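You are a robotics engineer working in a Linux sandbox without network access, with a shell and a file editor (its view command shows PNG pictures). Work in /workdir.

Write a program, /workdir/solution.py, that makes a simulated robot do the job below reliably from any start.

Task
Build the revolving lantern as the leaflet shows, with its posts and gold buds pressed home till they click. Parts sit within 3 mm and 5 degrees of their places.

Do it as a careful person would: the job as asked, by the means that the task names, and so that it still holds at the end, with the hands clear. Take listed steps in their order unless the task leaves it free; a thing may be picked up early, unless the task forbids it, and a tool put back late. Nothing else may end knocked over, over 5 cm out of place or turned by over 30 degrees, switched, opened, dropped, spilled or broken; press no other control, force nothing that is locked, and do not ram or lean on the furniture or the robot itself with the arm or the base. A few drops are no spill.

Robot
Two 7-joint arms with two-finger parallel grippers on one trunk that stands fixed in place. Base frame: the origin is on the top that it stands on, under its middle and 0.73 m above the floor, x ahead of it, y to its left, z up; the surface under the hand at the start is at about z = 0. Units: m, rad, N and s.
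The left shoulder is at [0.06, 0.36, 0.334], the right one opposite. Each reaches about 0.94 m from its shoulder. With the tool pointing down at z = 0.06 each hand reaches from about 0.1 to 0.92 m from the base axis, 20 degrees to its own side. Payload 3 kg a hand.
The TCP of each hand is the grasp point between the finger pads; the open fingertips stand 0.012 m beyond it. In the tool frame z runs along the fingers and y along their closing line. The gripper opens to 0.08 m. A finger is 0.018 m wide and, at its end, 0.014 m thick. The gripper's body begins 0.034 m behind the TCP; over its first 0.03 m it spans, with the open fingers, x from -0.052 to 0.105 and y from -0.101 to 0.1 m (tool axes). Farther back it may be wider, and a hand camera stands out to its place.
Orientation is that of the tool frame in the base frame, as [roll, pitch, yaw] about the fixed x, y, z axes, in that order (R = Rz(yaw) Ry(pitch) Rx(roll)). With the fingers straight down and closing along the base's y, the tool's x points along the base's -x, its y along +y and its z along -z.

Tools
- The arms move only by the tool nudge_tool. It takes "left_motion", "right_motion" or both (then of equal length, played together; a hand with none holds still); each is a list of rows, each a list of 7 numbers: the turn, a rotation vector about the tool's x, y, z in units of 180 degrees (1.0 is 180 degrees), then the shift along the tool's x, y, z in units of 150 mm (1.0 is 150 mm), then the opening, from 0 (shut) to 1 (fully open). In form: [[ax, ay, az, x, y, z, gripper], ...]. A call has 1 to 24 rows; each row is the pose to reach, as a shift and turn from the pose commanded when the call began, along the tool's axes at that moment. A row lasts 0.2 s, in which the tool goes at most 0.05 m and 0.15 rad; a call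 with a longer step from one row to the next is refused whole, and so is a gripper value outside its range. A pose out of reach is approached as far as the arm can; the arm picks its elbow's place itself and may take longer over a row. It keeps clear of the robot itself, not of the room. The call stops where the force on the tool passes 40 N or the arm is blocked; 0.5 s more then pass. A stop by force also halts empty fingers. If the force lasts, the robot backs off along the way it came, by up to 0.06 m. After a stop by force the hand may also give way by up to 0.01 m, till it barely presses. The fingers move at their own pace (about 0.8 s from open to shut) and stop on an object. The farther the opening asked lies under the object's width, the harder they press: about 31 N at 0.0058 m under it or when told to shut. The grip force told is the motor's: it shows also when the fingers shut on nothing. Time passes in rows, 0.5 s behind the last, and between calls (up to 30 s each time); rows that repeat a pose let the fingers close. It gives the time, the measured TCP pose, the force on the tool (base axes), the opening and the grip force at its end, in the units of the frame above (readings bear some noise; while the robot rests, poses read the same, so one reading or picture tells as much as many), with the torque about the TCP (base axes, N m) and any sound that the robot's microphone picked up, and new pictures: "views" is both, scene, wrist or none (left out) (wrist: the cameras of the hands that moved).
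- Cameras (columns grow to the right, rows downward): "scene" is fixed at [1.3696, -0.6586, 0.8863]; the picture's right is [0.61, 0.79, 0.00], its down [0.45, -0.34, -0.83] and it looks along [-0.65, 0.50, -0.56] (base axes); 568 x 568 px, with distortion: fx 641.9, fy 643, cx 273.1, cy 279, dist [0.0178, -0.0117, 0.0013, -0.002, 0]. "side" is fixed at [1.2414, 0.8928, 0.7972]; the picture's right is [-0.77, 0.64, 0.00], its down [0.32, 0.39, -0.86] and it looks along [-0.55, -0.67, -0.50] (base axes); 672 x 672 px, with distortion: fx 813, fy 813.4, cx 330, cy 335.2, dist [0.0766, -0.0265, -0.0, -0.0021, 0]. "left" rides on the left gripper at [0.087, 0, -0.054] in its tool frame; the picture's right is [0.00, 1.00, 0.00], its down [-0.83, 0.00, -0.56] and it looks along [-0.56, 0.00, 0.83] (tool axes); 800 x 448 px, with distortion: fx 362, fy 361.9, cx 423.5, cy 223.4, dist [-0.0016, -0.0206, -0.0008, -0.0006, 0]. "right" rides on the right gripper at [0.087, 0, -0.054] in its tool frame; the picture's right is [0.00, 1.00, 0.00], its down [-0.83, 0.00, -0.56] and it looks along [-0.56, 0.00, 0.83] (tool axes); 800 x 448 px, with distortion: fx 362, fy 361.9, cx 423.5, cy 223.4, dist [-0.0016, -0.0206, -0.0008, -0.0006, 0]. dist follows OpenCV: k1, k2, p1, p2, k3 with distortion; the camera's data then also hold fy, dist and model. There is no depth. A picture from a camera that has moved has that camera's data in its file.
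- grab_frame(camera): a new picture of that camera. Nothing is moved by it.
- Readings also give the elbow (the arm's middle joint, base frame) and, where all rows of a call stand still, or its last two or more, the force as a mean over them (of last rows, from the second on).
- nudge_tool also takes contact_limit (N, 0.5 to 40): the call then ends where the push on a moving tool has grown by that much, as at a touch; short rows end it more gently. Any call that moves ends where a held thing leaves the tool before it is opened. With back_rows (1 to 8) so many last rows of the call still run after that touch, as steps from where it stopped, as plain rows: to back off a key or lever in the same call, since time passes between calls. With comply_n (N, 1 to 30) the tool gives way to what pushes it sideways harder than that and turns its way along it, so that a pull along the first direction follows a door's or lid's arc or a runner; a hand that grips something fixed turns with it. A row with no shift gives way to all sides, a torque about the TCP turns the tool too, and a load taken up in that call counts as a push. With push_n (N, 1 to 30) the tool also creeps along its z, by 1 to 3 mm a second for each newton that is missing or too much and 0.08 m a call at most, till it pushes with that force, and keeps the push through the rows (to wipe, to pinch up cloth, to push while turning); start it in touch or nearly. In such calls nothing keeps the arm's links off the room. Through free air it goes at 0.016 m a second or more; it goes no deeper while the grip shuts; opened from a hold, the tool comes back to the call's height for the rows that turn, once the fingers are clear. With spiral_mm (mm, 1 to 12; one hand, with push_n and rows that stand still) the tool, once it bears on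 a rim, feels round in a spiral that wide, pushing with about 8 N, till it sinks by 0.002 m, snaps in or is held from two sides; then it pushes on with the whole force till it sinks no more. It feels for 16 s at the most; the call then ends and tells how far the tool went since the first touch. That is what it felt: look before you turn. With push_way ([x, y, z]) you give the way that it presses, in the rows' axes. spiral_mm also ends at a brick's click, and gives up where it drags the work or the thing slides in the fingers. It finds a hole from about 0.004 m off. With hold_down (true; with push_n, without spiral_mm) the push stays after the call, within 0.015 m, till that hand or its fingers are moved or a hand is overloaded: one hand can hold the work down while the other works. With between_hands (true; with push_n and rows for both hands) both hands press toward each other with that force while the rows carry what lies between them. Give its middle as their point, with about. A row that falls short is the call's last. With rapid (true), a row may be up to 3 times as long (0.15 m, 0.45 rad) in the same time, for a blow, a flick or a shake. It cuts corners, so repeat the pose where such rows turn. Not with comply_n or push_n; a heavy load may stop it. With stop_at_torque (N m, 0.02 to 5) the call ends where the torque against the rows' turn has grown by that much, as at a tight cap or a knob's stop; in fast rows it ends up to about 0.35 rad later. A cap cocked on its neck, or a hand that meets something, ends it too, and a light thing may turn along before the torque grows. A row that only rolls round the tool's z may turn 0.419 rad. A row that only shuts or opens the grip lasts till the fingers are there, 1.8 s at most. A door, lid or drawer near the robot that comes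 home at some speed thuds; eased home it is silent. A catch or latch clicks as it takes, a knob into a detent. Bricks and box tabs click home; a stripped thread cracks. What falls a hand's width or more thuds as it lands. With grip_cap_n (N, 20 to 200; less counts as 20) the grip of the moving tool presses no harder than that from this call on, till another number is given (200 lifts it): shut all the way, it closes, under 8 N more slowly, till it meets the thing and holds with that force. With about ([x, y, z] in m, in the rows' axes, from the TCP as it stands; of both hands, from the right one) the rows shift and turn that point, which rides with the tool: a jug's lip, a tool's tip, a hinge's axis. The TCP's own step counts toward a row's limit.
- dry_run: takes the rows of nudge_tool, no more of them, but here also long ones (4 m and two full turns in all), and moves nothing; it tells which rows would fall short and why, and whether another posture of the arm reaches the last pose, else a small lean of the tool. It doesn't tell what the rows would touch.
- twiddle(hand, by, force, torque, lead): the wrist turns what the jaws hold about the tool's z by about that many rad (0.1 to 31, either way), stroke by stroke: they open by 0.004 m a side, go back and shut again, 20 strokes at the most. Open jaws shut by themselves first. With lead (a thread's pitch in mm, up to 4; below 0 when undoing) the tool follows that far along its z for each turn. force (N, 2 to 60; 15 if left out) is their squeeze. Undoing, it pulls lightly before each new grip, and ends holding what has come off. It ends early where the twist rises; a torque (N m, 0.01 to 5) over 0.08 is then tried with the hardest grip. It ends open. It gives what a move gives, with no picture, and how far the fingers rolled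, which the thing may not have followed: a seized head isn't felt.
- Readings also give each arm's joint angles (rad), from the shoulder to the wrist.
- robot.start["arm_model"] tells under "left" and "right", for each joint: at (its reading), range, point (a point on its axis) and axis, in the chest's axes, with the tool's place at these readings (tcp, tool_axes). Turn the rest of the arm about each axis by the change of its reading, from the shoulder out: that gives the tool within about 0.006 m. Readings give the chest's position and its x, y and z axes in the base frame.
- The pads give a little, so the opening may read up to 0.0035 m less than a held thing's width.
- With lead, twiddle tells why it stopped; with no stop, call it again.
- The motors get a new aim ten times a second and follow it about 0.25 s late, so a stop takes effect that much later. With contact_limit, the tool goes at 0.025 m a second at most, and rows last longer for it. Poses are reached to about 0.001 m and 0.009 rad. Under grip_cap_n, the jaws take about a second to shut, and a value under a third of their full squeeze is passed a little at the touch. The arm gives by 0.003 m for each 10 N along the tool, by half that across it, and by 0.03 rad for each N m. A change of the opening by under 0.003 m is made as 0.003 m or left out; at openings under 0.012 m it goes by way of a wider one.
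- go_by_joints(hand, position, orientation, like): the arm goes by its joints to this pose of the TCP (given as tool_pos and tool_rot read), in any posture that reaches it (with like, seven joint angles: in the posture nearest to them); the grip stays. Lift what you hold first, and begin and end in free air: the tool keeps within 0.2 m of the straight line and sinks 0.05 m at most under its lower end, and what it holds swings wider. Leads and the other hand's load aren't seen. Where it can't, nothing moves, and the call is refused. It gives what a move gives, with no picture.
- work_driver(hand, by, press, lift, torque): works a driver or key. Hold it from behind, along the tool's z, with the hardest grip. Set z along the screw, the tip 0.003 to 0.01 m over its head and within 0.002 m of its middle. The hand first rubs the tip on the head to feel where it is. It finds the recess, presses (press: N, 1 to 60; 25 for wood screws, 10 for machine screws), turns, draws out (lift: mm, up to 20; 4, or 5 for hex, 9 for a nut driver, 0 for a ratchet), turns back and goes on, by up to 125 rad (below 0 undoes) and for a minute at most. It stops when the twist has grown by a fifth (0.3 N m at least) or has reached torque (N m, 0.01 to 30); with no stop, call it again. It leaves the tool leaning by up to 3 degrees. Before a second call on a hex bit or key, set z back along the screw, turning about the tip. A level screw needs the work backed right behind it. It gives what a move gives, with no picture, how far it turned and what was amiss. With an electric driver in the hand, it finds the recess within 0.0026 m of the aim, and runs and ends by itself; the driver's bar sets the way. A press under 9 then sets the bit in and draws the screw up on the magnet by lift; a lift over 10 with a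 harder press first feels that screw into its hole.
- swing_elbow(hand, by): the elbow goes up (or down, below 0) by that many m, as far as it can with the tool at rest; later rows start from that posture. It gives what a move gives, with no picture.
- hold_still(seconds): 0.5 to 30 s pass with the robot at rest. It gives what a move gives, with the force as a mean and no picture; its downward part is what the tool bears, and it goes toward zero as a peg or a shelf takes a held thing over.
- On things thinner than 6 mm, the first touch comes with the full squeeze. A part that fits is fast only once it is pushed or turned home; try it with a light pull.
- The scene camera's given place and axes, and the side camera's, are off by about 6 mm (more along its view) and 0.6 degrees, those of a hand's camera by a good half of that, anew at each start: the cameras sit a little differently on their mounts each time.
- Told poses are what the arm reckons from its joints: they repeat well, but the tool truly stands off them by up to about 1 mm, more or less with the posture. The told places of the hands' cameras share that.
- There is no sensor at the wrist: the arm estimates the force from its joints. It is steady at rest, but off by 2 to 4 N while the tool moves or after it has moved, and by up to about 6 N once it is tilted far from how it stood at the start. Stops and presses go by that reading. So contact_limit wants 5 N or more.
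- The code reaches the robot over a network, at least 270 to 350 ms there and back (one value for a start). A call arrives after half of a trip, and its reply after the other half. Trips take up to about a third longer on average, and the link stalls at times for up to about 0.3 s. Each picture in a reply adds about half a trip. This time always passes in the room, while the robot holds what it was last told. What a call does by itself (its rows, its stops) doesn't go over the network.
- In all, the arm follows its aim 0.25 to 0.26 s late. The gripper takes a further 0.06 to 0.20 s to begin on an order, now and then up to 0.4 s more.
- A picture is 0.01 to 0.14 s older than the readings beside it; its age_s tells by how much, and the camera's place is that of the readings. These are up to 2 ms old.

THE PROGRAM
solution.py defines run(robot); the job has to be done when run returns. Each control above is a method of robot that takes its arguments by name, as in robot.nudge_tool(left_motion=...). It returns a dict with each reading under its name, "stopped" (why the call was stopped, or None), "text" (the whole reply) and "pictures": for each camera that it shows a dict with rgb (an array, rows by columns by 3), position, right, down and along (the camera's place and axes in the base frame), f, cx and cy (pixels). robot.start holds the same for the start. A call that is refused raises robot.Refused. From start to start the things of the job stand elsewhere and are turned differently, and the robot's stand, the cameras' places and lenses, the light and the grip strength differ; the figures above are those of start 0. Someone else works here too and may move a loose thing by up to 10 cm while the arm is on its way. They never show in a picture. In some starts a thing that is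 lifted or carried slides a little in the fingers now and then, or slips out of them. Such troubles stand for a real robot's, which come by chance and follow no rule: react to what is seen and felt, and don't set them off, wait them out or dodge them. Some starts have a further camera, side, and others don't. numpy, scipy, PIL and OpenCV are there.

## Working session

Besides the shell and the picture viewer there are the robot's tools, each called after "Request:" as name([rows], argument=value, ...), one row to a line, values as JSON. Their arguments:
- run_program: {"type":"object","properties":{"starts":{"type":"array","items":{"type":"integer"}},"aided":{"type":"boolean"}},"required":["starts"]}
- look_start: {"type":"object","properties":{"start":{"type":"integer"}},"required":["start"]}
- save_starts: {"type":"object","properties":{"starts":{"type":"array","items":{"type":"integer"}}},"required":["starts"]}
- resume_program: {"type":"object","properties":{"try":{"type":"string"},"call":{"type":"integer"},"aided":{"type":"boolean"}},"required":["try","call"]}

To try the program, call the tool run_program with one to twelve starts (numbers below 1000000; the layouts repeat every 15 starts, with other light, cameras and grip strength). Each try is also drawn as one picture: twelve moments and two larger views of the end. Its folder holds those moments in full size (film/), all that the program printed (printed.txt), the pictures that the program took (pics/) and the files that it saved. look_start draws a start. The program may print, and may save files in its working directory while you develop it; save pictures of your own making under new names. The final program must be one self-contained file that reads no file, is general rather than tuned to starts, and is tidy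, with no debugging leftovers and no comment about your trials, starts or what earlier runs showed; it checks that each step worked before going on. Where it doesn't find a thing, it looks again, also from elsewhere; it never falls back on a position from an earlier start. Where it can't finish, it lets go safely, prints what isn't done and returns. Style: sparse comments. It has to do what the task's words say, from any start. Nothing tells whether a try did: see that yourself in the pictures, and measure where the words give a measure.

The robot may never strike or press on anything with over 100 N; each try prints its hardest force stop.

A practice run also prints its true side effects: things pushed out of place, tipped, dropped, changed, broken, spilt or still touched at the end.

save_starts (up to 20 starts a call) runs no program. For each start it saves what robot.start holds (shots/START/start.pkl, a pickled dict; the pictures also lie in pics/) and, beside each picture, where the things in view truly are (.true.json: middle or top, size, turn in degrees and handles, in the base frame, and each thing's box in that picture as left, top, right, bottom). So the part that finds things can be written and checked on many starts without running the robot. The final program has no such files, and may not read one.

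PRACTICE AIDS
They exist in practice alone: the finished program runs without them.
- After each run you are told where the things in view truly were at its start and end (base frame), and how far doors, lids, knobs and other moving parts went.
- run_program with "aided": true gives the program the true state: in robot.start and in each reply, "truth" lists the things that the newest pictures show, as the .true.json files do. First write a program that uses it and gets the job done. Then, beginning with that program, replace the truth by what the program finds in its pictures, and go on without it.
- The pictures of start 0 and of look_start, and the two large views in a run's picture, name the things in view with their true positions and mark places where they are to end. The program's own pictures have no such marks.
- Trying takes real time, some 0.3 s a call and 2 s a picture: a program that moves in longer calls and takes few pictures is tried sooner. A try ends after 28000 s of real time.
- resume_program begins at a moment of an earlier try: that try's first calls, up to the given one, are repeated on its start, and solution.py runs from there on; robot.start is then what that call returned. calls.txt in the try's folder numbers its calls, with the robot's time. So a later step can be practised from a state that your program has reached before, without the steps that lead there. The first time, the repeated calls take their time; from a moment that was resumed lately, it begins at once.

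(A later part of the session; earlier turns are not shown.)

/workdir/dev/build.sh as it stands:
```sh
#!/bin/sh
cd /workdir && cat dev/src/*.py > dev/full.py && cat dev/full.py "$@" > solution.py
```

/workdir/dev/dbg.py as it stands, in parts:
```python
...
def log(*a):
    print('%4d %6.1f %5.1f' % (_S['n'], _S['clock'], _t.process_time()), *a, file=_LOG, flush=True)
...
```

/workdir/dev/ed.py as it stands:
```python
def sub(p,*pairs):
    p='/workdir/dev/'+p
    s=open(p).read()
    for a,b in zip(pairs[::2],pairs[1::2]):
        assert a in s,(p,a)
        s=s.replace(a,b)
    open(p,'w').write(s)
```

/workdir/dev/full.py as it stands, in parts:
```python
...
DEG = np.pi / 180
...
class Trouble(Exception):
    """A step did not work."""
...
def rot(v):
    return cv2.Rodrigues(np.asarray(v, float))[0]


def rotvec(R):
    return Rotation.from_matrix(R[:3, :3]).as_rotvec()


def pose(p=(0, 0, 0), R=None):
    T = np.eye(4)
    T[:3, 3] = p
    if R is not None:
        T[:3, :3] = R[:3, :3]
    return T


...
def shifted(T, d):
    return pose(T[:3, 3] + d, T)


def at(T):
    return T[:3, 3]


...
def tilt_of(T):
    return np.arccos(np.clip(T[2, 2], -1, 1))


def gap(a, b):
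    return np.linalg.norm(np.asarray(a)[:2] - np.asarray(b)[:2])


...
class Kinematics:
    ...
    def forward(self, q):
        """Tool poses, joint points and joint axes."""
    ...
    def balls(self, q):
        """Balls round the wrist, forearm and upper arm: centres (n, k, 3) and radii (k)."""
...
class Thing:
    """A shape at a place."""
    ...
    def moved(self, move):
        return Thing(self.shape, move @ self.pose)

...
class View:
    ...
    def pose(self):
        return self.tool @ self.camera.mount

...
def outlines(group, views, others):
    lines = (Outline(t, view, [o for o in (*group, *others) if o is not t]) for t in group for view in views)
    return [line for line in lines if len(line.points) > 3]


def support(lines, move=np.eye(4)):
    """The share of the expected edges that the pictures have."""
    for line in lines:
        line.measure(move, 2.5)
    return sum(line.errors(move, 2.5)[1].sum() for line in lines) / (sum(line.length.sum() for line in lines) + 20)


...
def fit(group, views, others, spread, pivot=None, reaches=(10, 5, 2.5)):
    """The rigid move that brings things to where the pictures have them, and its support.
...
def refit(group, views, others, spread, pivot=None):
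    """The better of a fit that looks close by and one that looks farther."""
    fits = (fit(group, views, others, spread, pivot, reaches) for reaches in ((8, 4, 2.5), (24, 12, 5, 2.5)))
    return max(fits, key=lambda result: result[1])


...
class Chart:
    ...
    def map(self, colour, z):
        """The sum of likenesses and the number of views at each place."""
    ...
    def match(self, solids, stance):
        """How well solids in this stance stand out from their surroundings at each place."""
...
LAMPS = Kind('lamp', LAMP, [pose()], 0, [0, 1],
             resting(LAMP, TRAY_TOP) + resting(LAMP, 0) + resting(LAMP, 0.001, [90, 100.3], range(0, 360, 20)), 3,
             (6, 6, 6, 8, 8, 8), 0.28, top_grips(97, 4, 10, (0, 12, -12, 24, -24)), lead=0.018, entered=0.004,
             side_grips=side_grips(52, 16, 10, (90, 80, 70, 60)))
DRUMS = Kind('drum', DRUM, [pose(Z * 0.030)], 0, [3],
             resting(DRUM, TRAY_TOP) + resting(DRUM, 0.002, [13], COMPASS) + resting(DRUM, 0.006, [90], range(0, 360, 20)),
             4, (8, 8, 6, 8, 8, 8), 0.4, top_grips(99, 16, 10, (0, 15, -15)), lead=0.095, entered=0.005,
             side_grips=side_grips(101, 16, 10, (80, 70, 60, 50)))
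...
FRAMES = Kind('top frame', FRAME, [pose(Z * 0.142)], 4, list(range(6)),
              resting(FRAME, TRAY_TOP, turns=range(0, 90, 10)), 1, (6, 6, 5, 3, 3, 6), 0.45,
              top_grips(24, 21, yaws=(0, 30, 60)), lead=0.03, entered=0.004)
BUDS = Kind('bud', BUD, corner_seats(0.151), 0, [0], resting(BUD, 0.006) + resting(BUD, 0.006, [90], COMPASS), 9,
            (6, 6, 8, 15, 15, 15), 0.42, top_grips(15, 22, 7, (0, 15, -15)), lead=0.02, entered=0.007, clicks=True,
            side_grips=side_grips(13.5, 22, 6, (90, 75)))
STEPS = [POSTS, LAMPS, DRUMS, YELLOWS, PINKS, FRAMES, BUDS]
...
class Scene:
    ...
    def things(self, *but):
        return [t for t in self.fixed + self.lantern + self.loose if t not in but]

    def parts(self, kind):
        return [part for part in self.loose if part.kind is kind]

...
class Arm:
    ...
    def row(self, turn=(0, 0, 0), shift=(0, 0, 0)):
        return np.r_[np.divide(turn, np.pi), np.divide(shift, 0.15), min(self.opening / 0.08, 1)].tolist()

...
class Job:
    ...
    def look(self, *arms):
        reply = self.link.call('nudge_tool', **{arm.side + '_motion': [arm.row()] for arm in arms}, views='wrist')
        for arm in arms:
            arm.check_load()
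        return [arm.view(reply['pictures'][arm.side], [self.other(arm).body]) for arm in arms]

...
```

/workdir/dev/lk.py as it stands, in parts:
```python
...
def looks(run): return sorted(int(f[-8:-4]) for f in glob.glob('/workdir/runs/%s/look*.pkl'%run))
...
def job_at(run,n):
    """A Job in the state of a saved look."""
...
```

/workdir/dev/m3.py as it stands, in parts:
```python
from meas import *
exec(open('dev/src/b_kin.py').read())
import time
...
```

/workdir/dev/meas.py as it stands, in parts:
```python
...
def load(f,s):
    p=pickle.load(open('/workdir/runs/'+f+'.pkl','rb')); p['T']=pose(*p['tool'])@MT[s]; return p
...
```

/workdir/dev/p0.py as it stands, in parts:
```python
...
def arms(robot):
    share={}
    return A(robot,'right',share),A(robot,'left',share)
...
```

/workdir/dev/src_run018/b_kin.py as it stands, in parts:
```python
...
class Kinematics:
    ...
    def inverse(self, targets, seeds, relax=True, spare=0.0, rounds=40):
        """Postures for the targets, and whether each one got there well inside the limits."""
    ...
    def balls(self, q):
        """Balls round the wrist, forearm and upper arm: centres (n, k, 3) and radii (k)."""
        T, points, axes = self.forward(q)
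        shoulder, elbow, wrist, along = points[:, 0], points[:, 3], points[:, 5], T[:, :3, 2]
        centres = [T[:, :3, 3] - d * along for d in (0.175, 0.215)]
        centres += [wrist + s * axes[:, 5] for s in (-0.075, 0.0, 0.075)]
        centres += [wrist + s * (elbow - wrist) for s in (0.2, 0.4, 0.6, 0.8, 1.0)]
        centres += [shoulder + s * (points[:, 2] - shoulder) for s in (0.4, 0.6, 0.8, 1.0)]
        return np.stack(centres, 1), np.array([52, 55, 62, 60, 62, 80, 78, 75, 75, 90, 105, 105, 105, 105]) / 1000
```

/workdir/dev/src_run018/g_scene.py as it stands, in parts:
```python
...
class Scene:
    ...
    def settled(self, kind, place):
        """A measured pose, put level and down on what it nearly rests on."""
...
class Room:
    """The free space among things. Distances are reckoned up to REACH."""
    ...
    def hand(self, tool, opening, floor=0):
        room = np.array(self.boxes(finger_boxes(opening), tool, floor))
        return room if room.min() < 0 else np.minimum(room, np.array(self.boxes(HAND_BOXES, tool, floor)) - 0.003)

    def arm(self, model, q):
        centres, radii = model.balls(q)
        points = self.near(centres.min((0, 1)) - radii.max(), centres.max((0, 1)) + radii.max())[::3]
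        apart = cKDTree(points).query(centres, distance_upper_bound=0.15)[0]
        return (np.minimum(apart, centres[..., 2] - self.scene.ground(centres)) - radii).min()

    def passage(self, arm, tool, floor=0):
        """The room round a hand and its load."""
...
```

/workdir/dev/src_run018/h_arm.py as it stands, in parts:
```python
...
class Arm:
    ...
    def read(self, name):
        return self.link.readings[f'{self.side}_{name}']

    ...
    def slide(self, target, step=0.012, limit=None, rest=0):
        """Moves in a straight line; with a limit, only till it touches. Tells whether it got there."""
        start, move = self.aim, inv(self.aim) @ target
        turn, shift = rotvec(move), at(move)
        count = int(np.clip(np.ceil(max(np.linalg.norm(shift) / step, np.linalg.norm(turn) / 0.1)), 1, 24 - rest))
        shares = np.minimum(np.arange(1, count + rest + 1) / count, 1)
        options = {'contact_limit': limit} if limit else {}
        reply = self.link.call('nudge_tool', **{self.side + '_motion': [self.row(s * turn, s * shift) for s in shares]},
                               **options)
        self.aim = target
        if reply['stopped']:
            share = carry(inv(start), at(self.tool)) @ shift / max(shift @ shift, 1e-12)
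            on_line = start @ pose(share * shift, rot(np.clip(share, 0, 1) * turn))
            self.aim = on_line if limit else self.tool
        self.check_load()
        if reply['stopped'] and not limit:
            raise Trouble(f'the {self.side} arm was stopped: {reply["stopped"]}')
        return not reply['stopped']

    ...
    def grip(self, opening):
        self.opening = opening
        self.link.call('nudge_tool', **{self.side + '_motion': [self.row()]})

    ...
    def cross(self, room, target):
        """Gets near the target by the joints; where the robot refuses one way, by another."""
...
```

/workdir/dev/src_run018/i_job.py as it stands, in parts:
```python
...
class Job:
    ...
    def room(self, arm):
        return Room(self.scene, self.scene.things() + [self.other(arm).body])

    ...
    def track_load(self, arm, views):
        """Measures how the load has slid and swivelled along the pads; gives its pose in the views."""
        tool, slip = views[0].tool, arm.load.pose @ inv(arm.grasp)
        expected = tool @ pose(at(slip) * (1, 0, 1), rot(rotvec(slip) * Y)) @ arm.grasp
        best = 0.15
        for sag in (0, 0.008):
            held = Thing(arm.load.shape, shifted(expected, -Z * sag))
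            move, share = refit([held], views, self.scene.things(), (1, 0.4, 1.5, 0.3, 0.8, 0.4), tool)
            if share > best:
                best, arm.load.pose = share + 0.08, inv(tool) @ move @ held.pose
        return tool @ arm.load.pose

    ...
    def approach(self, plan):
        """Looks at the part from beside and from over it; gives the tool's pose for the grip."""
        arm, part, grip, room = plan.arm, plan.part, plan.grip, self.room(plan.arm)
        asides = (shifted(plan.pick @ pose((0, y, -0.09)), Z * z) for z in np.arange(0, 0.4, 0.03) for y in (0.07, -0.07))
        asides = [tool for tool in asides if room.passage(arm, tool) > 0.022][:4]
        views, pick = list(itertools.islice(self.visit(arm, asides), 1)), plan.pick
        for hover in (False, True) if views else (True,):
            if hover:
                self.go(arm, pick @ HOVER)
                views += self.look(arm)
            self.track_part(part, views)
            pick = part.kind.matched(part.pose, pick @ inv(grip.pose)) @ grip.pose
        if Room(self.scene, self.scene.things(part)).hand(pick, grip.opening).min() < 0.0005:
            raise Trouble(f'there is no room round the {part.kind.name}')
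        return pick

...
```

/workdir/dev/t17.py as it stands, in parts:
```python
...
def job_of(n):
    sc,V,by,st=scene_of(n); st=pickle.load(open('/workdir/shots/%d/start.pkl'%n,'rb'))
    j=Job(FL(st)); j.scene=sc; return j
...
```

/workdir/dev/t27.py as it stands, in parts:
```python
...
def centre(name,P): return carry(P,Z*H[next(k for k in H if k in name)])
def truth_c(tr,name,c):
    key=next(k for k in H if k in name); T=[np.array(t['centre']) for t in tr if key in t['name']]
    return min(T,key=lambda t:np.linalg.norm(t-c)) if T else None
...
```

```bash
cd /workdir/dev; cat > t28.py <<'E'
from t27 import *
import multiprocessing as mp
def old(st,views,things):
    tool,slip=views[0].tool,st['pose']@inv(st['grasp'])
    expected=tool@pose(at(slip)*(1,0,1),rot(rotvec(slip)*Y))@st['grasp']; best=.15
    for sag in (0,.008):
        held=Thing(st['shape'],shifted(expected,-Z*sag))
        move,share=refit([held],views,things,(1,.4,1.5,.3,.8,.4),tool)
        if share>best: best,st['pose']=share+.08,inv(tool)@move@held.pose
    st['share']=best-.08
def anch(st,views,things,spread=(1,.4,1.5,.3,.8,.4),b=.06):
    tool,slip=views[0].tool,st['pose']@inv(st['grasp'])
    last=tool@pose(at(slip)*(1,0,1),rot(rotvec(slip)*Y))@st['grasp']; best=.15
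    for start,reaches in ((tool@st['grasp'],(6,4,2.5)),(last,(8,4,2.5)),(last,(24,12,5,2.5)),(shifted(last,-Z*.008),(16,8,4,2.5))):
        held=Thing(st['shape'],start)
        move,share=fit([held],views,things,spread,tool,reaches)
        if share>best: best,st['pose']=share+b,inv(tool)@move@held.pose
    st['share']=best-b
def none(st,views,things): st['share']=0
ALG=dict(old=old,anch=anch,anch2=lambda *a:anch(*a,b=.12),none=none)
def one(r):
    out=[]
    for k,side,grasp,seq in pickle.load(open('/tmp/seq_%s.pkl'%r,'rb')):
        kind=STEPS[k-6]; S={a:dict(pose=grasp,grasp=grasp,shape=kind.shape) for a in ALG}
        for i,(n,tools,lan) in enumerate(seq[:4]):
            sc,V,held,tr=look(r,n)
            for v,t in zip(V,tools): v.tool=t
            for t,p in zip(sc.lantern,lan): t.pose=p
            V.sort(key=lambda v:v.side!=side); row={}
            c=truth_c(tr,kind.name,centre(kind.name,V[0].tool@grasp))
            if c is None: continue
            for a,f in ALG.items():
                f(S[a],V,sc.things()); row[a]=((centre(kind.name,V[0].tool@S[a]['pose'])-c)*1e3,S[a]['share'])
            out.append((kind.name,r,n,i,len(V),row))
    return out
if __name__=='__main__':
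    R=[f[9:-4] for f in sorted(glob.glob('/tmp/seq_*.pkl'))]
    out=sum(mp.Pool(2).map(one,R,1),[]); pickle.dump(out,open('/tmp/t28.pkl','wb'))
    for kind in STEPS:
        for nv in (1,2):
            rows=[o for o in out if o[0]==kind.name and o[4]==nv]
            s='%-14s v%d n%3d '%(kind.name,nv,len(rows))
            for a in ALG:
                e=np.array([np.linalg.norm(o[5][a][0]) for o in rows]); s+='| %s %.1f %.1f %.1f '%(a,np.median(e),np.percentile(e,95),e.max())
            print(s)
E
time python3 t28.py
```

```text
post           v1 n 93 | old 1.9 3.9 26.6 | anch 1.9 3.9 26.9 | anch2 1.9 4.0 26.9 | none 1.8 3.8 26.9 
post           v2 n219 | old 1.7 2.7 24.4 | anch 1.7 2.7 24.5 | anch2 1.7 2.7 24.5 | none 1.6 2.9 25.9 
lamp           v1 n 33 | old 1.2 2.6 3.1 | anch 1.3 2.6 3.1 | anch2 1.3 2.6 3.1 | none 1.1 2.2 3.3 
lamp           v2 n 51 | old 1.0 1.8 2.7 | anch 1.0 1.8 2.5 | anch2 1.0 1.8 2.5 | none 1.1 2.3 3.1 
drum           v1 n 21 | old 1.4 2.3 2.7 | anch 1.0 1.7 2.2 | anch2 1.0 1.7 2.2 | none 1.0 1.8 1.9 
drum           v2 n 49 | old 0.8 1.7 3.0 | anch 0.9 1.5 1.8 | anch2 0.9 1.5 1.8 | none 1.8 3.3 5.6 
yellow screen  v1 n 42 | old 1.0 1.9 5.4 | anch 1.0 2.1 8.3 | anch2 1.0 1.9 5.4 | none 0.9 1.8 13.5 
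yellow screen  v2 n 99 | old 1.2 2.3 3.1 | anch 1.2 2.5 3.5 | anch2 1.3 2.5 3.5 | none 1.8 3.3 13.2 
pink screen    v1 n 42 | old 1.0 6.8 8.3 | anch 0.9 2.7 8.3 | anch2 0.9 2.7 8.3 | none 0.9 1.9 2.8 
pink screen    v2 n103 | old 1.3 2.3 4.0 | anch 1.3 2.5 4.0 | anch2 1.3 2.5 4.0 | none 1.9 3.0 3.2 
top frame      v1 n 23 | old 0.8 1.4 1.5 | anch 0.8 1.4 1.5 | anch2 0.8 1.4 1.5 | none 0.7 1.4 1.7 
top frame      v2 n 50 | old 1.2 2.3 2.9 | anch 1.2 2.3 2.9 | anch2 1.2 2.3 2.9 | none 1.1 2.2 3.0 
bud            v1 n173 | old 0.9 3.2 9.3 | anch 0.9 3.0 5.9 | anch2 0.9 1.9 5.5 | none 0.9 1.7 5.3 
bud            v2 n185 | old 1.1 2.5 5.2 | anch 1.0 2.3 5.2 | anch2 1.0 2.3 3.9 | none 1.2 2.7 5.8 
real	2m58.125s
user	5m49.793s
sys	0m0.859s
```

```bash
cd /workdir/dev; python3 -c "
import pickle,numpy as np
np.set_printoptions(precision=1,suppress=True)
for k,r,n,i,nv,row in pickle.load(open('/tmp/t28.pkl','rb')):
    e=row['anch2'][0]
    if np.linalg.norm(e)>(4.5 if nv==1 else 3.2) and (k!='post' or np.linalg.norm(e)>4.5): print(k,r,n,i,nv,e,'%.2f'%row['anch2'][1],'none',row['none'][0])
"
```

```text
post 017_start1009 119 0 1 [-0.7 -2.5  4. ] 0.55 none [-0.3 -2.3  3. ]
pink screen 017_start1009 390 2 2 [ 0.7 -2.6  2.9] 0.83 none [ 0.5 -2.7  0.9]
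pink screen 017_start1009 393 3 2 [ 0.8 -1.7  2.7] 0.82 none [ 0.3 -1.8  0.5]
bud 017_start1009 556 2 2 [-1.  -0.9  3.6] 0.03 none [-1.5 -0.7  2.3]
yellow screen 017_start1010 274 2 2 [ 0.4  1.6 -3. ] 0.72 none [ 0.8  2.3 -2.9]
yellow screen 017_start1011 242 0 1 [-0.3 -0.5  5.3] 0.67 none [-0.2 -0.1 13.5]
post 017_start1013 136 0 1 [-1.   1.3 26.9] 0.71 none [-0.9  0.9 26.9]
post 017_start1013 142 1 2 [-0.  -0.9 24.4] 0.56 none [ 1.2  1.2 25.8]
post 017_start1013 144 2 2 [-0.9 -0.8 19.5] 0.54 none [ 0.6  3.8 20.5]
post 017_start1013 149 3 1 [-1.4  2.2 21.6] 0.63 none [-0.2  6.7 22.7]
post 017_start1013 301 0 1 [ 0.1  0.1 13.9] 0.61 none [-0.7  0.  14.1]
post 017_start1013 306 1 2 [-0.5  0.4 12.4] 0.58 none [-0.7  0.2 12.6]
post 017_start1013 308 2 2 [-0.5  0.2 13.9] 0.55 none [-0.1 -0.1 14.3]
post 017_start1013 311 3 2 [-0.8  0.9 14.4] 0.56 none [-0.7  0.5 15. ]
pink screen 017_start1019 290 0 1 [ 0.1  0.4 -8.3] 0.25 none [ 0.2  0.3 -0.1]
pink screen 017_start1019 316 0 1 [ 0.4  1.  -6.9] 0.17 none [0.5 0.9 1.1]
bud 018_start1020 428 0 1 [-2.8 -0.3 -4.7] 0.41 none [-0.5  0.2  0.6]
bud 018_start1020 585 0 1 [-2.3 -0.7 -4.5] 0.39 none [ 0.4 -0.3  0. ]
bud 018_start1026 519 2 2 [ 0.2 -1.2  3.1] 0.65 none [ 0.2 -0.8  3.3]
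bud 018_start1026 522 3 2 [ 0.4 -1.5  3.2] 0.63 none [ 0.4 -1.1  3.4]
bud 018_start1028 576 3 2 [ 0.   0.6 -3.4] 0.15 none [ 1.2  0.6 -1.4]
bud 018_start1033 76 0 1 [-4.2 -2.2  1. ] 0.20 none [-4.9 -1.9  0.3]
```

```bash
cd /workdir; cat > solution.py <<'E'
import numpy as np
def run(robot):
    s=robot.start
    print(s['left_tool_pos'],s['left_joint angles'],s['right_tool_pos']); print(s['text'][:900])
    from scipy.spatial.transform import Rotation as R
    M=R.from_euler('xyz',s['left_tool_rot']).as_matrix()
    d=M.T@[0,0,-.05]/.15
    rows=[[0,0,0,*(d*k/4),0] for k in range(1,5)]
    print(robot.dry_run(left_motion=rows)['text'][:700])
    r=robot.nudge_tool(left_motion=rows); print(r['stopped'], r['text'][:900], r.keys())
    r=robot.nudge_tool(left_motion=[[0,0,0,*(-d*.4),0]]); print(r['left_tool_pos'],r['stopped'])
E
```

```text
(no output)
```

Request:
resume_program(try="runs/018_start1027", call=444)

```text
start 1027: the program ran to its end; ended at 944 s after 3 calls; force stops 0; side effects: lantern bud3 is still touched; picture: runs/019_start1027/film.png
truly, at the start (base frame, m): pivot lamp middle [0.615, -0.076, 0.068], turned 143.0 degrees; fish drum middle [0.407, 0.104, 0.065], turned -1.0 degrees; yellow screen middle [0.41, -0.417, 0.086], turned -180.0 degrees; yellow screen middle [0.41, -0.307, 0.086], turned -180.0 degrees; pink screen middle [0.41, -0.362, 0.086], turned -180.0 degrees; pink screen middle [0.41, -0.252, 0.086], turned -180.0 degrees; lantern top frame middle [0.427, 0.317, 0.029], turned 163.0 degrees; lantern post middle [0.55, -0.42, 0.102], turned 90.0 degrees; lantern post middle [0.55, -0.365, 0.102], turned 90.0 degrees; lantern post middle [0.55, -0.31, 0.102], turned 90.0 degrees; lantern post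 middle [0.55, -0.255, 0.102], turned 90.0 degrees; gold bud middle [0.6, 0.148, 0.023], turned -89.0 degrees; gold bud middle [0.6, 0.05, 0.023], turned 170.0 degrees; gold bud middle [0.466, 0.179, 0.023], turned 64.0 degrees; gold bud middle [0.688, 0.215, 0.011], turned 118.0 degrees; lantern base middle [0.475, -0.045, 0.03], turned 90.0 degrees
truly, at the end (base frame, m): pivot lamp middle [0.475, -0.046, 0.096], turned 68.0 degrees; fish drum middle [0.475, -0.047, 0.123], turned -16.0 degrees; yellow screen middle [0.407, -0.047, 0.11], turned -90.0 degrees; yellow screen middle [0.543, -0.046, 0.11], turned -90.0 degrees; pink screen middle [0.474, 0.022, 0.11], turned -180.0 degrees; pink screen middle [0.475, -0.114, 0.11], turned -180.0 degrees; lantern top frame middle [0.474, -0.047, 0.199], turned -180.0 degrees; lantern post middle [0.407, -0.114, 0.114], turned 180.0 degrees; lantern post middle [0.543, -0.114, 0.114], turned 90.0 degrees; lantern post middle [0.543, 0.022, 0.114], turned 91.0 degrees; lantern post middle [0.407, 0.022, 0.114], turned 90.0 degrees; gold bud middle [0.543, 0.022, 0.206], turned 60.0 degrees; gold bud middle [0.543, -0.114, 0.206], turned 109.0 degrees; gold bud middle [0.407, 0.022, 0.206], turned 89.0 degrees; gold bud middle [0.407, -0.114, 0.336], turned -46.0 degrees; lantern base middle [0.475, -0.046, 0.03], turned 90.0 degrees
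ool_rot: [3.121, -1.309, 1.07]
left_wrist_force: [3.8, 2.4, 1.3]
left_moment: [-0.18, 0.22, 0.69]
left_opening: 0.0203
left_grip_force: 29.6
left_joint angles: [0.703, 0.85, 0.859, 1.349, -1.358, 2.372, -0.684]
left_elbow: [0.2281, 0.1359, 0.502]
left hand out of reach, approached as far as the arm can: row 7 (row 7: the arm would meet the other arm; short by 0.01 m and 0.0 rad)
right_tool_pos: [0.5182, -0.574, 0.2897]
right_tool_rot: [3.14, 0.35, -1.086]
right_wrist_force: [-0.9, 0.5, -2.8]
right_moment: [0.23, 0.17, -0.04]
right_opening: 0.0361
right_grip_force: 0.1
right_joint angles: [-0.504, 0.087, 0.0, 2.033, 0.194, 1.321, -2.637]
right_elbow: [0.1559, -0.4129, 0.6419]
left joints allow a turn about the tool's z of: [2.967, -0.349]
chest position: [-0.0, -0.0, 0.334]
chest axes: [[1.0, 0.0, 0.0], [0.0, 1.0, 0.0], [0.0, 0.0
left hand would fall short: row 1, 2, 3, 4 (row 1: the arm would meet the other arm; short by 0.012 m and 0.0 rad; no clear posture reaches the last pose from here; it does with the tool turned by [0.227, -0.122, 0.0] rad about the base axes)
None clock: 942.4
left_tool_pos: [0.4038, -0.1193, 0.316]
left_tool_rot: [3.121, -1.309, 1.07]
left_wrist_force: [2.3, 2.6, 0.6]
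left_moment: [-0.17, 0.16, 0.57]
left_opening: 0.0203
left_grip_force: 29.0
left_joint angles: [0.703, 0.85, 0.859, 1.351, -1.356, 2.37, -0.681]
left_elbow: [0.2281, 0.1359, 0.502]
left hand out of reach, approached as far as the arm can: row 1 (row 1: the arm would meet the other arm; short by 0.012 m and 0.0 rad)
right_tool_pos: [0.5182, -0.574, 0.2897]
right_tool_rot: [3.14, 0.35, -1.086]
right_wrist_force: [-1.0, 0.7, -3.0]
right_moment: [0.22, 0.16, -0.05]
right_opening: 0.0361
right_grip_force: 0.0
right_joint angles: [-0.504, 0.087, 0.0, 2.033, 0.194, 1.321, -2.637]
right_elbow: [0.1559, -0.4129, 0.6419]
left joints allow a turn about the tool's z of: [2.967, 0.0]
chest position: [-0.0, -0.0, 0.334]
chest axes: [[1.0, 0.0, 0.0], [0.0, 1.0, 0.0], [0.0, 0.0, 1. dict_keys(['stopped', 'text', 'clock', 'left_tool_pos', 'left_tool_rot', 'left_wrist_force', 'left_moment', 'left_opening', 'left_grip_force', 'left_joint angles', 'left_elbow', 'left hand out of reach, approached as far as the arm can', 'right_tool_pos', 'right_tool_rot', 'right_wrist_force', 'right_moment', 'right_opening', 'right_grip_force', 'right_joint angles', 'right_elbow', "left joints allow a turn about the tool's z of", 'chest position', 'chest axes', 'pictures'])
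[0.404, -0.1194, 0.3363] None
```

```bash
cd /workdir/dev; ./build.sh; cat > t25.py <<'E'
from lk import *
np.set_printoptions(precision=2,suppress=True,linewidth=150)
j=job_at('018_start1027',445); out=[]
for r in sorted(glob.glob('/workdir/runs/01[78]_*')):
    r=r.split('/')[-1]
    for n in looks(r):
        d=pickle.load(open('/workdir/runs/%s/look%04d.pkl'%(r,n),'rb'))
        for a in j.arms:
            q=d['joints'][a.side]; T,p,_=a.model.forward(q)
            out.append((round(a.sign*p[0,3,1]*1e3),r,a.side,np.round(p[0,3]*1e3).tolist(),np.round(q,1).tolist(),np.round(at(T[0])*1e3).tolist()))
seen=set()
for o in sorted(out):
    if o[1:3] not in seen and len(seen)<9: seen.add(o[1:3]); print(o)
print(j.arms[0].model.points, j.arms[0].model.axes)
E
python3 t25.py; python3 -c "
import cv2,glob
f=sorted(glob.glob('/workdir/runs/019_start1027/film/*'))[-2:]; print(f)
import numpy as np
ims=[cv2.resize(cv2.imread(x),(560,560)) for x in f]; cv2.imwrite('/tmp/o.png',np.hstack(ims))"
```

```text
(51, '017_start1006', 'left', [100.0, 51.0, 432.0], [1.7, 1.2, -1.5, 2.4, 1.4, 1.3, 1.4], [510.0, 269.0, 117.0])
(54, '017_start1007', 'left', [161.0, 54.0, 386.0], [1.3, 1.2, -0.1, 0.9, -0.9, 2.4, -0.8], [405.0, -120.0, 223.0])
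(56, '017_start1005', 'left', [165.0, 56.0, 392.0], [1.2, 1.1, -0.0, 0.9, -1.0, 2.4, -0.8], [407.0, -117.0, 224.0])
(56, '017_start1009', 'left', [160.0, 56.0, 399.0], [1.3, 1.1, -0.1, 0.9, -0.9, 2.4, -0.8], [406.0, -118.0, 236.0])
(61, '017_start1019', 'left', [110.0, 61.0, 456.0], [1.7, 1.1, -1.4, 2.4, 1.3, 1.2, 1.4], [525.0, 251.0, 120.0])
(74, '017_start1015', 'left', [108.0, 74.0, 485.0], [1.7, 1.0, -1.4, 2.6, 1.4, 1.0, 1.3], [466.0, 312.0, 86.0])
(90, '017_start1011', 'left', [198.0, 90.0, 457.0], [1.4, 1.1, -1.3, 2.2, 1.3, 1.1, 1.6], [594.0, 292.0, 88.0])
(91, '018_start1027', 'left', [153.0, 91.0, 495.0], [1.2, 0.8, 0.0, 1.4, -0.9, 2.0, -0.7], [408.0, -122.0, 227.0])
(101, '017_start1008', 'left', [170.0, 101.0, 500.0], [1.2, 0.8, -0.0, 1.5, -0.9, 2.2, -0.6], [406.0, -20.0, 224.0])
[[0.06 0.36 0.33]
 [0.06 0.36 0.33]
 [0.02 0.37 0.65]
 [0.09 0.34 0.66]
 [0.45 0.21 0.55]
 [0.45 0.21 0.55]
 [0.53 0.18 0.44]] [[ 0.    0.   -1.  ]
 [ 0.28  0.96  0.  ]
 [ 0.13 -0.04 -0.99]
 [ 0.36  0.93  0.01]
 [-0.82  0.31  0.48]
 [ 0.35  0.94  0.  ]
 [ 0.   -0.    1.  ]]
['/workdir/runs/019_start1027/film/10_829s.png', '/workdir/runs/019_start1027/film/11_944s.png']
```

View /tmp/o.png

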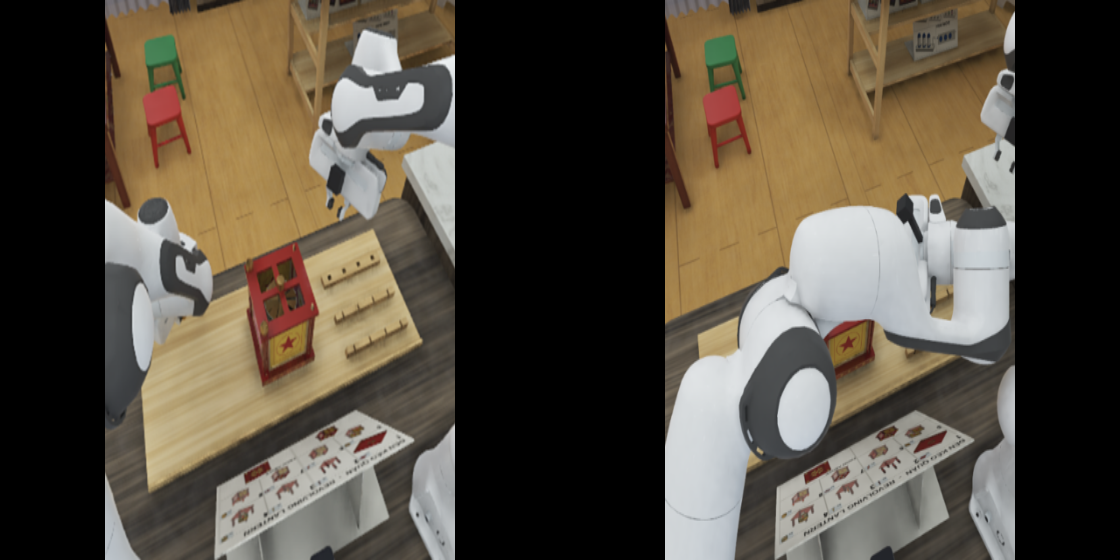

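```bash
cd /workdir/dev; cat > t25.py <<'E'
from lk import *
np.set_printoptions(precision=2,suppress=True,linewidth=150)
j=job_at('018_start1027',445); out=[]
def armgap(a,qa,b,qb):
    (ca,ra),(cb,rb)=a.model.balls(qa),b.model.balls(qb)
    cb=np.r_[cb[0],[b.model.points[0]-Z*d for d in (0,.1,.2)]]; rb=np.r_[rb,.105,.105,.105]
    D=np.linalg.norm(ca[0][:,None]-cb,axis=2)-ra[:,None]-rb
    return round(D.min()*1e3),np.unravel_index(D.argmin(),D.shape)
for r in sorted(glob.glob('/workdir/runs/01[78]_*')):
    r=r.split('/')[-1]
    for n in looks(r):
        d=pickle.load(open('/workdir/runs/%s/look%04d.pkl'%(r,n),'rb'))['joints']
        a,b=j.arms; g,ix=armgap(a,d['left'],b,d['right']); col=np.linalg.norm(a.model.balls(d['left'])[0][0,:,:2]-b.model.points[0,:2],axis=1)-a.model.balls(d['left'])[1]
        out.append((g,r,n,[int(i) for i in ix],round(col.min()*1e3)))
seen={}
for o in sorted(out):
    if seen.get(o[1],0)<2 and len(seen)<7: seen[o[1]]=seen.get(o[1],0)+1; print(o)
print([o for o in out if o[1]=='018_start1027' and o[2] in (445,457,488)])
E
python3 t25.py
```

```text
(25, '017_start1007', 480, [2, 15], 130)
(26, '017_start1007', 482, [2, 15], 131)
(27, '017_start1009', 580, [2, 15], 131)
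(27, '017_start1009', 582, [2, 15], 132)
(27, '018_start1027', 541, [2, 14], 129)
(28, '017_start1005', 469, [2, 15], 133)
(28, '018_start1027', 516, [2, 14], 131)
(29, '017_start1005', 471, [2, 15], 134)
(36, '017_start1019', 472, [2, 14], 139)
(38, '017_start1019', 474, [2, 14], 140)
(70, '018_start1031', 319, [1, 4], 196)
(71, '017_start1006', 316, [1, 4], 198)
[(37, '018_start1027', 445, [2, 14], 134), (30, '018_start1027', 457, [2, 10], 132), (34, '018_start1027', 488, [2, 14], 139)]
```

```bash
cd /workdir/dev; cat > t29.py <<'E'
from t17 import *
j=job_of(0); st=j.link.readings; ims=[]
for cam in ('scene','side'):
    p=st['pictures'][cam]; Z2=2
    im=cv2.resize(np.ascontiguousarray(p['rgb'][...,::-1]),None,fx=Z2,fy=Z2,interpolation=cv2.INTER_CUBIC)
    R=np.array([p['right'],p['down'],p['along']]); pts=[]
    for a in j.arms:
        c,r=a.model.balls(a.joints)
        for k,(x,rad) in enumerate(zip(c[0],r)):
            l=R@(x-p['position']); uv=(np.array([p['cx'],p['cy']])+p['f']*l[:2]/l[2])*Z2
            if k<8: cv2.circle(im,tuple(uv.astype(int).tolist()),int(p['f']*rad/l[2]*Z2),(0,0,255) if k==2 else (255,0,0) if k==4 else (0,200,0),1)
    ims.append(im[:560,:1136] if cam=='scene' else im[:560,100:1236])
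cv2.imwrite('/tmp/o.png',np.vstack(ims))
E
python3 t29.py
```

```text
(no output)
```

View /tmp/o.png

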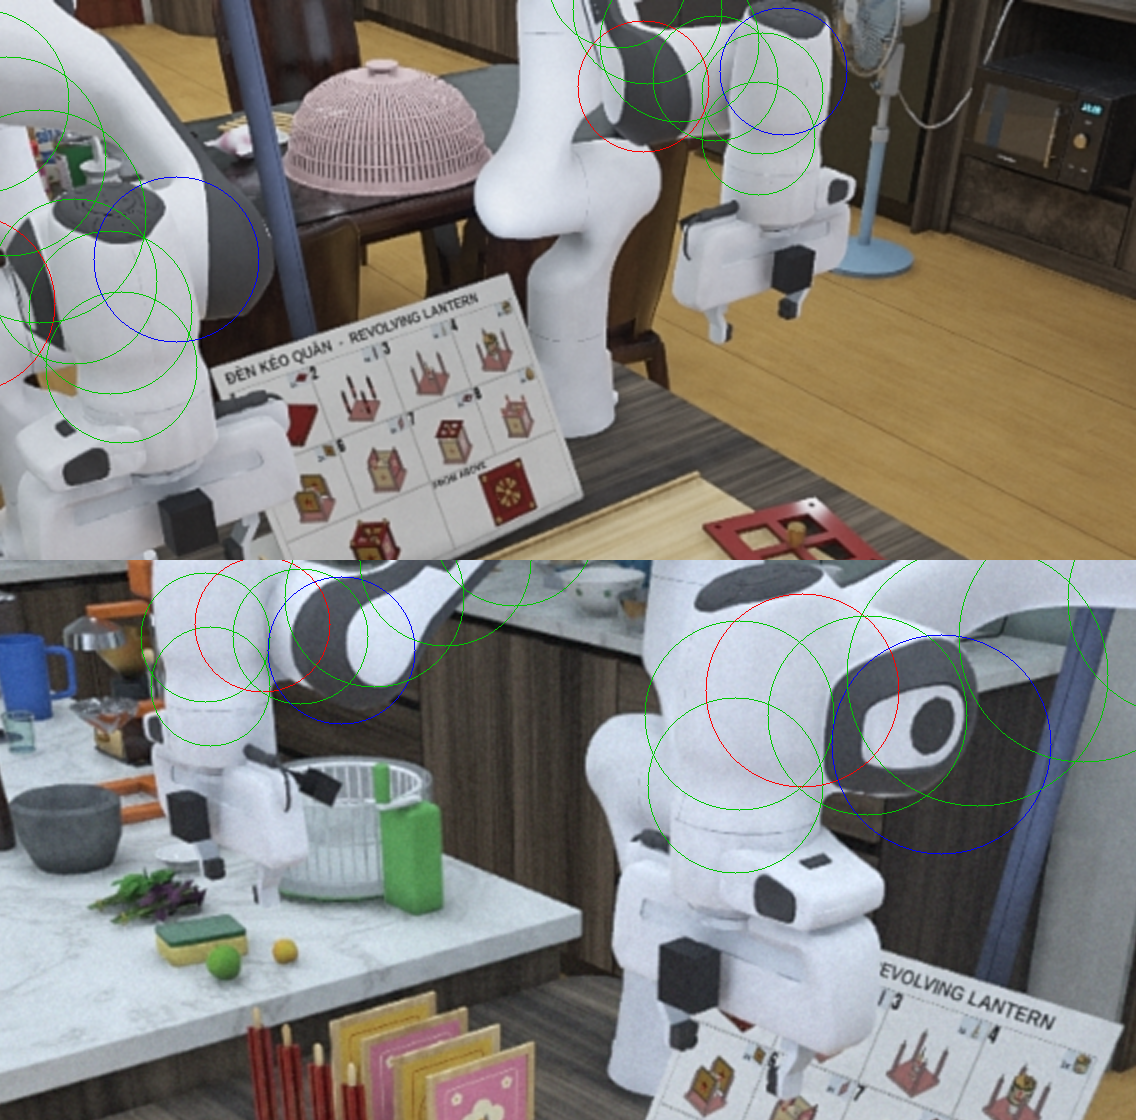

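```bash
cd /workdir/dev && cat > /tmp/e.py <<'E'
from ed import sub
sub('src/b_kin.py','''        centres = [T[:, :3, 3] - d * along for d in (0.175, 0.215)]
        centres += [wrist + s * axes[:, 5] for s in (-0.075, 0.0, 0.075)]
        centres += [wrist + s * (elbow - wrist) for s in (0.2, 0.4, 0.6, 0.8, 1.0)]
        centres += [shoulder + s * (points[:, 2] - shoulder) for s in (0.4, 0.6, 0.8, 1.0)]
        return np.stack(centres, 1), np.array([52, 55, 62, 60, 62, 80, 78, 75, 75, 90, 105, 105, 105, 105]) / 1000
''','''        bulge = -np.sign(self.points[0, 1]) * axes[:, 5]
        sway = np.clip(0.15 / (np.abs(np.atleast_2d(q)[:, 5:6]) + 0.01), 0, 0.8)  # a straight wrist rolls freely
        centres = [T[:, :3, 3] - d * along for d in (0.175, 0.215)] + [wrist - 0.025 * bulge]
        centres += [wrist + 0.085 * (np.cos(sway) * bulge + s * np.sin(sway) * np.cross(bulge, axes[:, 4])) for s in (-1, 1)]
        centres += [wrist + s * (elbow - wrist) + d * bulge for s, d in zip((0.2, 0.4, 0.6, 0.8, 1), (0.06, 0.04, 0.015, 0, 0))]
        centres += [shoulder + s * (points[:, 2] - shoulder) for s in (0.4, 0.6, 0.8, 1.0)]
        return np.stack(centres, 1), np.array([52, 55, 64, 68, 68, 68, 72, 75, 75, 90, 105, 105, 105, 105]) / 1000
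''')
sub('src/g_scene.py','''        apart = cKDTree(points).query(centres, distance_upper_bound=0.15)[0]
''','''        apart = cKDTree(points).query(centres, distance_upper_bound=0.15)[0]
        other_shoulder = model.points[0, :2] * (1, -1)
        apart = np.minimum(apart, np.linalg.norm(centres[..., :2] - other_shoulder, axis=2) - 0.15)
''')
sub('src/h_arm.py','''        self.aim = target
        if reply['stopped']:
            share''','''        self.aim = target
        if 'out of reach' in reply['text'] and np.linalg.norm(at(self.tool) - at(target)) > 0.004:
            self.aim = self.tool
            raise Trouble(f'the {self.side} arm fell short')
        if reply['stopped']:
            share''')
sub('src/i_job.py','''        expected = tool @ pose(at(slip) * (1, 0, 1), rot(rotvec(slip) * Y)) @ arm.grasp
        best = 0.15
        for sag in (0, 0.008):
            held = Thing(arm.load.shape, shifted(expected, -Z * sag))
            move, share = refit([held], views, self.scene.things(), (1, 0.4, 1.5, 0.3, 0.8, 0.4), tool)
            if share > best:
                best, arm.load.pose = share + 0.08, inv(tool) @ move @ held.pose
''','''        last = tool @ pose(at(slip) * (1, 0, 1), rot(rotvec(slip) * Y)) @ arm.grasp
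        best = 0.15
        for guess, reach in ((tool @ arm.grasp, 6), (last, 8), (last, 24), (shifted(last, -Z * 0.008), 16)):
            move, share = fit([Thing(arm.load.shape, guess)], views, self.scene.things(), (1, 0.4, 1.5, 0.3, 0.8, 0.4),
                              tool, (reach, reach / 2, 4, 2.5))
            if share > best:
                best, arm.load.pose = share + 0.12, inv(tool) @ move @ guess
''','''        if Room(self.scene, self.scene.things(part)).hand(pick, grip.opening).min() < 0.0005:
''','''        room, posture = Room(self.scene, self.scene.things(part)), arm.model.inverse(pick[None], [arm.joints], relax=False)[0]
        if room.hand(pick, grip.opening).min() < 0.0005 or room.arm(arm.model, posture) < 0.003:
''')
E
PYTHONPATH=. python3 /tmp/e.py && ./build.sh && cat > t30.py <<'E'
# offline test of track_part
from t27 import *
import multiprocessing as mp, re
def flat(part): return min(abs(tilt_of(s)-tilt_of(part.pose)) for s in part.kind.stances)<1e-3
def one(r):
    out=[]; L=open('/workdir/runs/%s/log.txt'%r).read().split('\n'); prev=None
    for line in L:
        m=re.match(r' *\d+ +[\d.]+ +[\d.]+ (insert|shift) (.*?) (left|right) cost.*?pick\(\[(.*?)\]',line)
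        if m: name,pick,prev=m.group(2),np.array(m.group(4).split(),float)/1e3,None
        if 'track_part' not in line: continue
        n=int(line.split()[0]); sc,V,_,tr=look(r,n)
        if prev is None: P=min((p for p in sc.loose if p.kind.name==name),key=lambda p:gap(p.middle,pick)); P0=P.pose; prev=[]
        part=min((p for p in sc.loose if p.kind.name==name),key=lambda p:gap(p.middle,pick)); prev+=V; others=sc.things(part); row={}
        c=truth_c(tr,name,centre(name,P0))
        if c is None or part.kind.rack: continue
        for a in ('old','flat'):
            part.pose=P0; near=part.kind.nearby
            sp,piv=(near,None) if a=='old' else (np.minimum(near,(4,4,1,2,2,8)),None)
            move,share=refit([part],prev,others,sp,piv); new=outlines([part.moved(move)],prev[-1:],others)
            T=sc.settled(part.kind,move@P0); ns=support(new)
            row[a]=((centre(name,T)-c)*1e3,share,ns,sum(l.length.sum() for l in new),tilt_of(T)/DEG)
        rng=np.random.default_rng(n); ang=rng.uniform(0,6.3); W=Thing(part.shape,shifted(P0,rng.uniform(.03,.06)*np.array([np.cos(ang),np.sin(ang),0])))
        move,share=refit([W],prev,others,near); new=outlines([W.moved(move)],prev[-1:],others)
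        out.append((name,r,n,len(prev),row,(share,support(new),gap(W.moved(move).middle,c)*1e3)))
    return out
if __name__=='__main__':
    R=[f[9:-4] for f in sorted(glob.glob('/tmp/seq_*.pkl'))]
    out=sum(mp.Pool(2).map(one,R,1),[]); pickle.dump(out,open('/tmp/t30.pkl','wb'))
    np.set_printoptions(precision=1,suppress=True)
    for kind in (LAMPS,DRUMS,FRAMES,BUDS):
        rows=[o for o in out if o[0]==kind.name]
        w=np.array([o[5] for o in rows if o[5][2]>10]); print(kind.name,len(rows),'wrong place share 50/95/max',np.round(np.percentile(w[:,0],(50,95,100)),2).tolist())
        for o in rows:
            if any(np.linalg.norm(v[0])>3 or min(v[1:3])<.7*kind.least for v in o[4].values()):
                print('  ',o[1][-4:],o[2],o[3],*['| %s e%.0f s%.2f n%.2f L%.0f t%.0f'%(a,np.linalg.norm(v[0]),*v[1:]) for a,v in o[4].items()])
E
python3 t30.py
```

```text
lamp 62 wrong place share 50/95/max [0.03, 0.11, 0.36]
   1019 185 1 | old e4 s0.52 n0.51 L290 t9 | flat e1 s0.51 n0.51 L328 t0
drum 46 wrong place share 50/95/max [0.06, 0.17, 0.21]
   1015 210 2 | old e55 s0.39 n0.04 L1337 t0 | flat e55 s0.38 n0.05 L1303 t0
   1023 257 2 | old e78 s0.33 n0.01 L1291 t0 | flat e78 s0.33 n0.00 L1303 t0
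top frame 50 wrong place share 50/95/max [0.05, 0.39, 0.45]
   1009 408 2 | old e65 s0.38 n0.02 L3436 t0 | flat e65 s0.39 n0.02 L3436 t0
   1010 338 2 | old e30 s0.39 n0.00 L4270 t0 | flat e30 s0.39 n0.00 L4270 t0
bud 366 wrong place share 50/95/max [0.01, 0.11, 0.46]
   1006 365 2 | old e71 s0.31 n0.02 L216 t90 | flat e71 s0.32 n0.02 L216 t90
   1008 68 2 | old e91 s0.36 n0.01 L211 t90 | flat e91 s0.36 n0.01 L210 t90
   1009 544 1 | old e3 s0.48 n0.48 L167 t19 | flat e3 s0.48 n0.46 L170 t15
   1009 546 2 | old e2 s0.38 n0.30 L203 t10 | flat e2 s0.35 n0.29 L198 t15
   1020 400 2 | old e66 s0.39 n0.00 L216 t90 | flat e66 s0.40 n0.00 L216 t90
   1024 397 1 | old e9 s0.43 n0.43 L73 t26 | flat e8 s0.23 n0.16 L65 t10
   1024 399 2 | old e9 s0.56 n0.53 L106 t34 | flat e7 s0.25 n0.23 L130 t10
   1024 454 1 | old e8 s0.17 n0.17 L115 t32 | flat e9 s0.13 n0.14 L77 t29
   1024 470 1 | old e9 s0.40 n0.42 L63 t28 | flat e8 s0.31 n0.26 L72 t17
   1024 472 2 | old e10 s0.59 n0.49 L67 t36 | flat e8 s0.27 n0.16 L72 t17
   1024 477 1 | old e8 s0.16 n0.16 L107 t35 | flat e9 s0.15 n0.15 L99 t37
   1028 469 2 | old e1 s0.38 n0.27 L172 t6 | flat e1 s0.38 n0.29 L175 t0
   1029 448 1 | old e5 s0.39 n0.38 L144 t11 | flat e5 s0.38 n0.36 L148 t0
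   1029 451 2 | old e3 s0.40 n0.39 L138 t0 | flat e1 s0.38 n0.35 L158 t0
```

```bash
cd /workdir && grep "bud\|search" runs/018_start1024/log.txt | grep -v "nudge_tool" | cut -c1-135 | sed -n '1,30p' | cut -c1-140 | grep -v survey | head -24; cd dev; python3 -c "
from t27 import *
np.set_printoptions(precision=0,suppress=True)
for n in (108,116,121,397):
  if n in looks('018_start1024'):
    sc,V,_,tr=look('018_start1024',n); print(n,[np.round(p.middle*1e3) for p in sc.parts(BUDS)],[(np.array(t['centre'])*1e3,t.get('tilt')) for t in tr if 'bud' in t['name']])
"
```

```text
  89  205.9  36.3 shift bud left cost 13.7 pick([476.2  74.5  27.8] y-110 l15) place([583.4 316.6  27.8] y-38 l15)
 105  241.2  36.7   ! shift the bud has slipped out
 105  241.2  36.7 search ['bud']
 117  263.4  38.8   search -> [0]
 117  263.4  42.4 shift bud left cost 14.0 pick([649.5 -85.3  15. ] y0 l0) place([587.5 317.4  27. ] y-131 l0)
 393  840.3  83.5 insert bud left cost 4.8 pick([586.5 231.1  28.5] y-103 l10) place([407.4  22.5 206.7] y-90 l0)
 399  853.8  83.7   ! insert there is no room round the bud
 399  853.8  85.5 insert bud left cost 6.0 pick([587.9 316.2  26.6] y-180 l0) place([406.5  25.9 205.2] y105 l90)
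 425  906.8  89.9 insert bud left cost 6.8 pick([420.1 143.6  28.9] y-146 l15) place([543.   29.  206.8] y90 l75)
 449  957.7  94.4 insert bud left cost 7.7 pick([589.3 230.   29.8] y30 l29) place([ 543.8 -112.7  206.6] y-90 l0)
 454  966.7  94.5   ! track_part the bud is not where it was
 454  966.7  94.5   ! insert the bud is not where it was
 454  966.7  94.5 search ['bud']
 466  987.2  97.2   search -> [0]
 466  987.2  98.2 insert bud left cost 8.8 pick([586.9 231.3  29.1] y-140 l4) place([ 543.8 -112.7  206.6] y-180 l15)
 472 1000.4  98.4   ! insert there is no room round the bud
 472 1000.4  98.9 insert bud left cost 9.3 pick([592.1 228.9  29.8] y16 l36) place([ 543.8 -112.7  206.6] y0 l0)
 477 1011.0  99.0   ! track_part the bud is not where it was
 477 1011.0  99.0   ! insert the bud is not where it was
 477 1011.0  99.0 search ['bud']
 543 1161.8 113.1   search -> [0]
 543 1161.8 115.0 shift bud left cost 7.4 pick([585.8 226.8  29.1] y85 l0) place([475.   26.9 204.4] y90 l90)
 563 1207.5 116.1 insert bud right cost 5.8 pick([475.6  21.  205. ] y90 l0) place([ 543.8 -112.7  206.6] y90 l0)
121 [array([420., 144.,  23.]), array([649., -82.,  11.]), array([586., 225.,  23.]), array([586., 231.,  28.])] [(array([649., -83.,  11.]), 90), (array([1513.,   60., -719.]), 90), (array([586., 224.,  23.]), 90), (array([420., 143.,  23.]), 90)]
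397 [array([420., 144.,  23.]), array([586., 225.,  23.]), array([586., 231.,  28.]), array([589., 316.,  23.])] [(array([591., 316.,  23.]), 90), (array([1513.,   60., -719.]), 90), (array([586., 225.,  23.]), 90), (array([421., 143.,  23.]), 90)]
```

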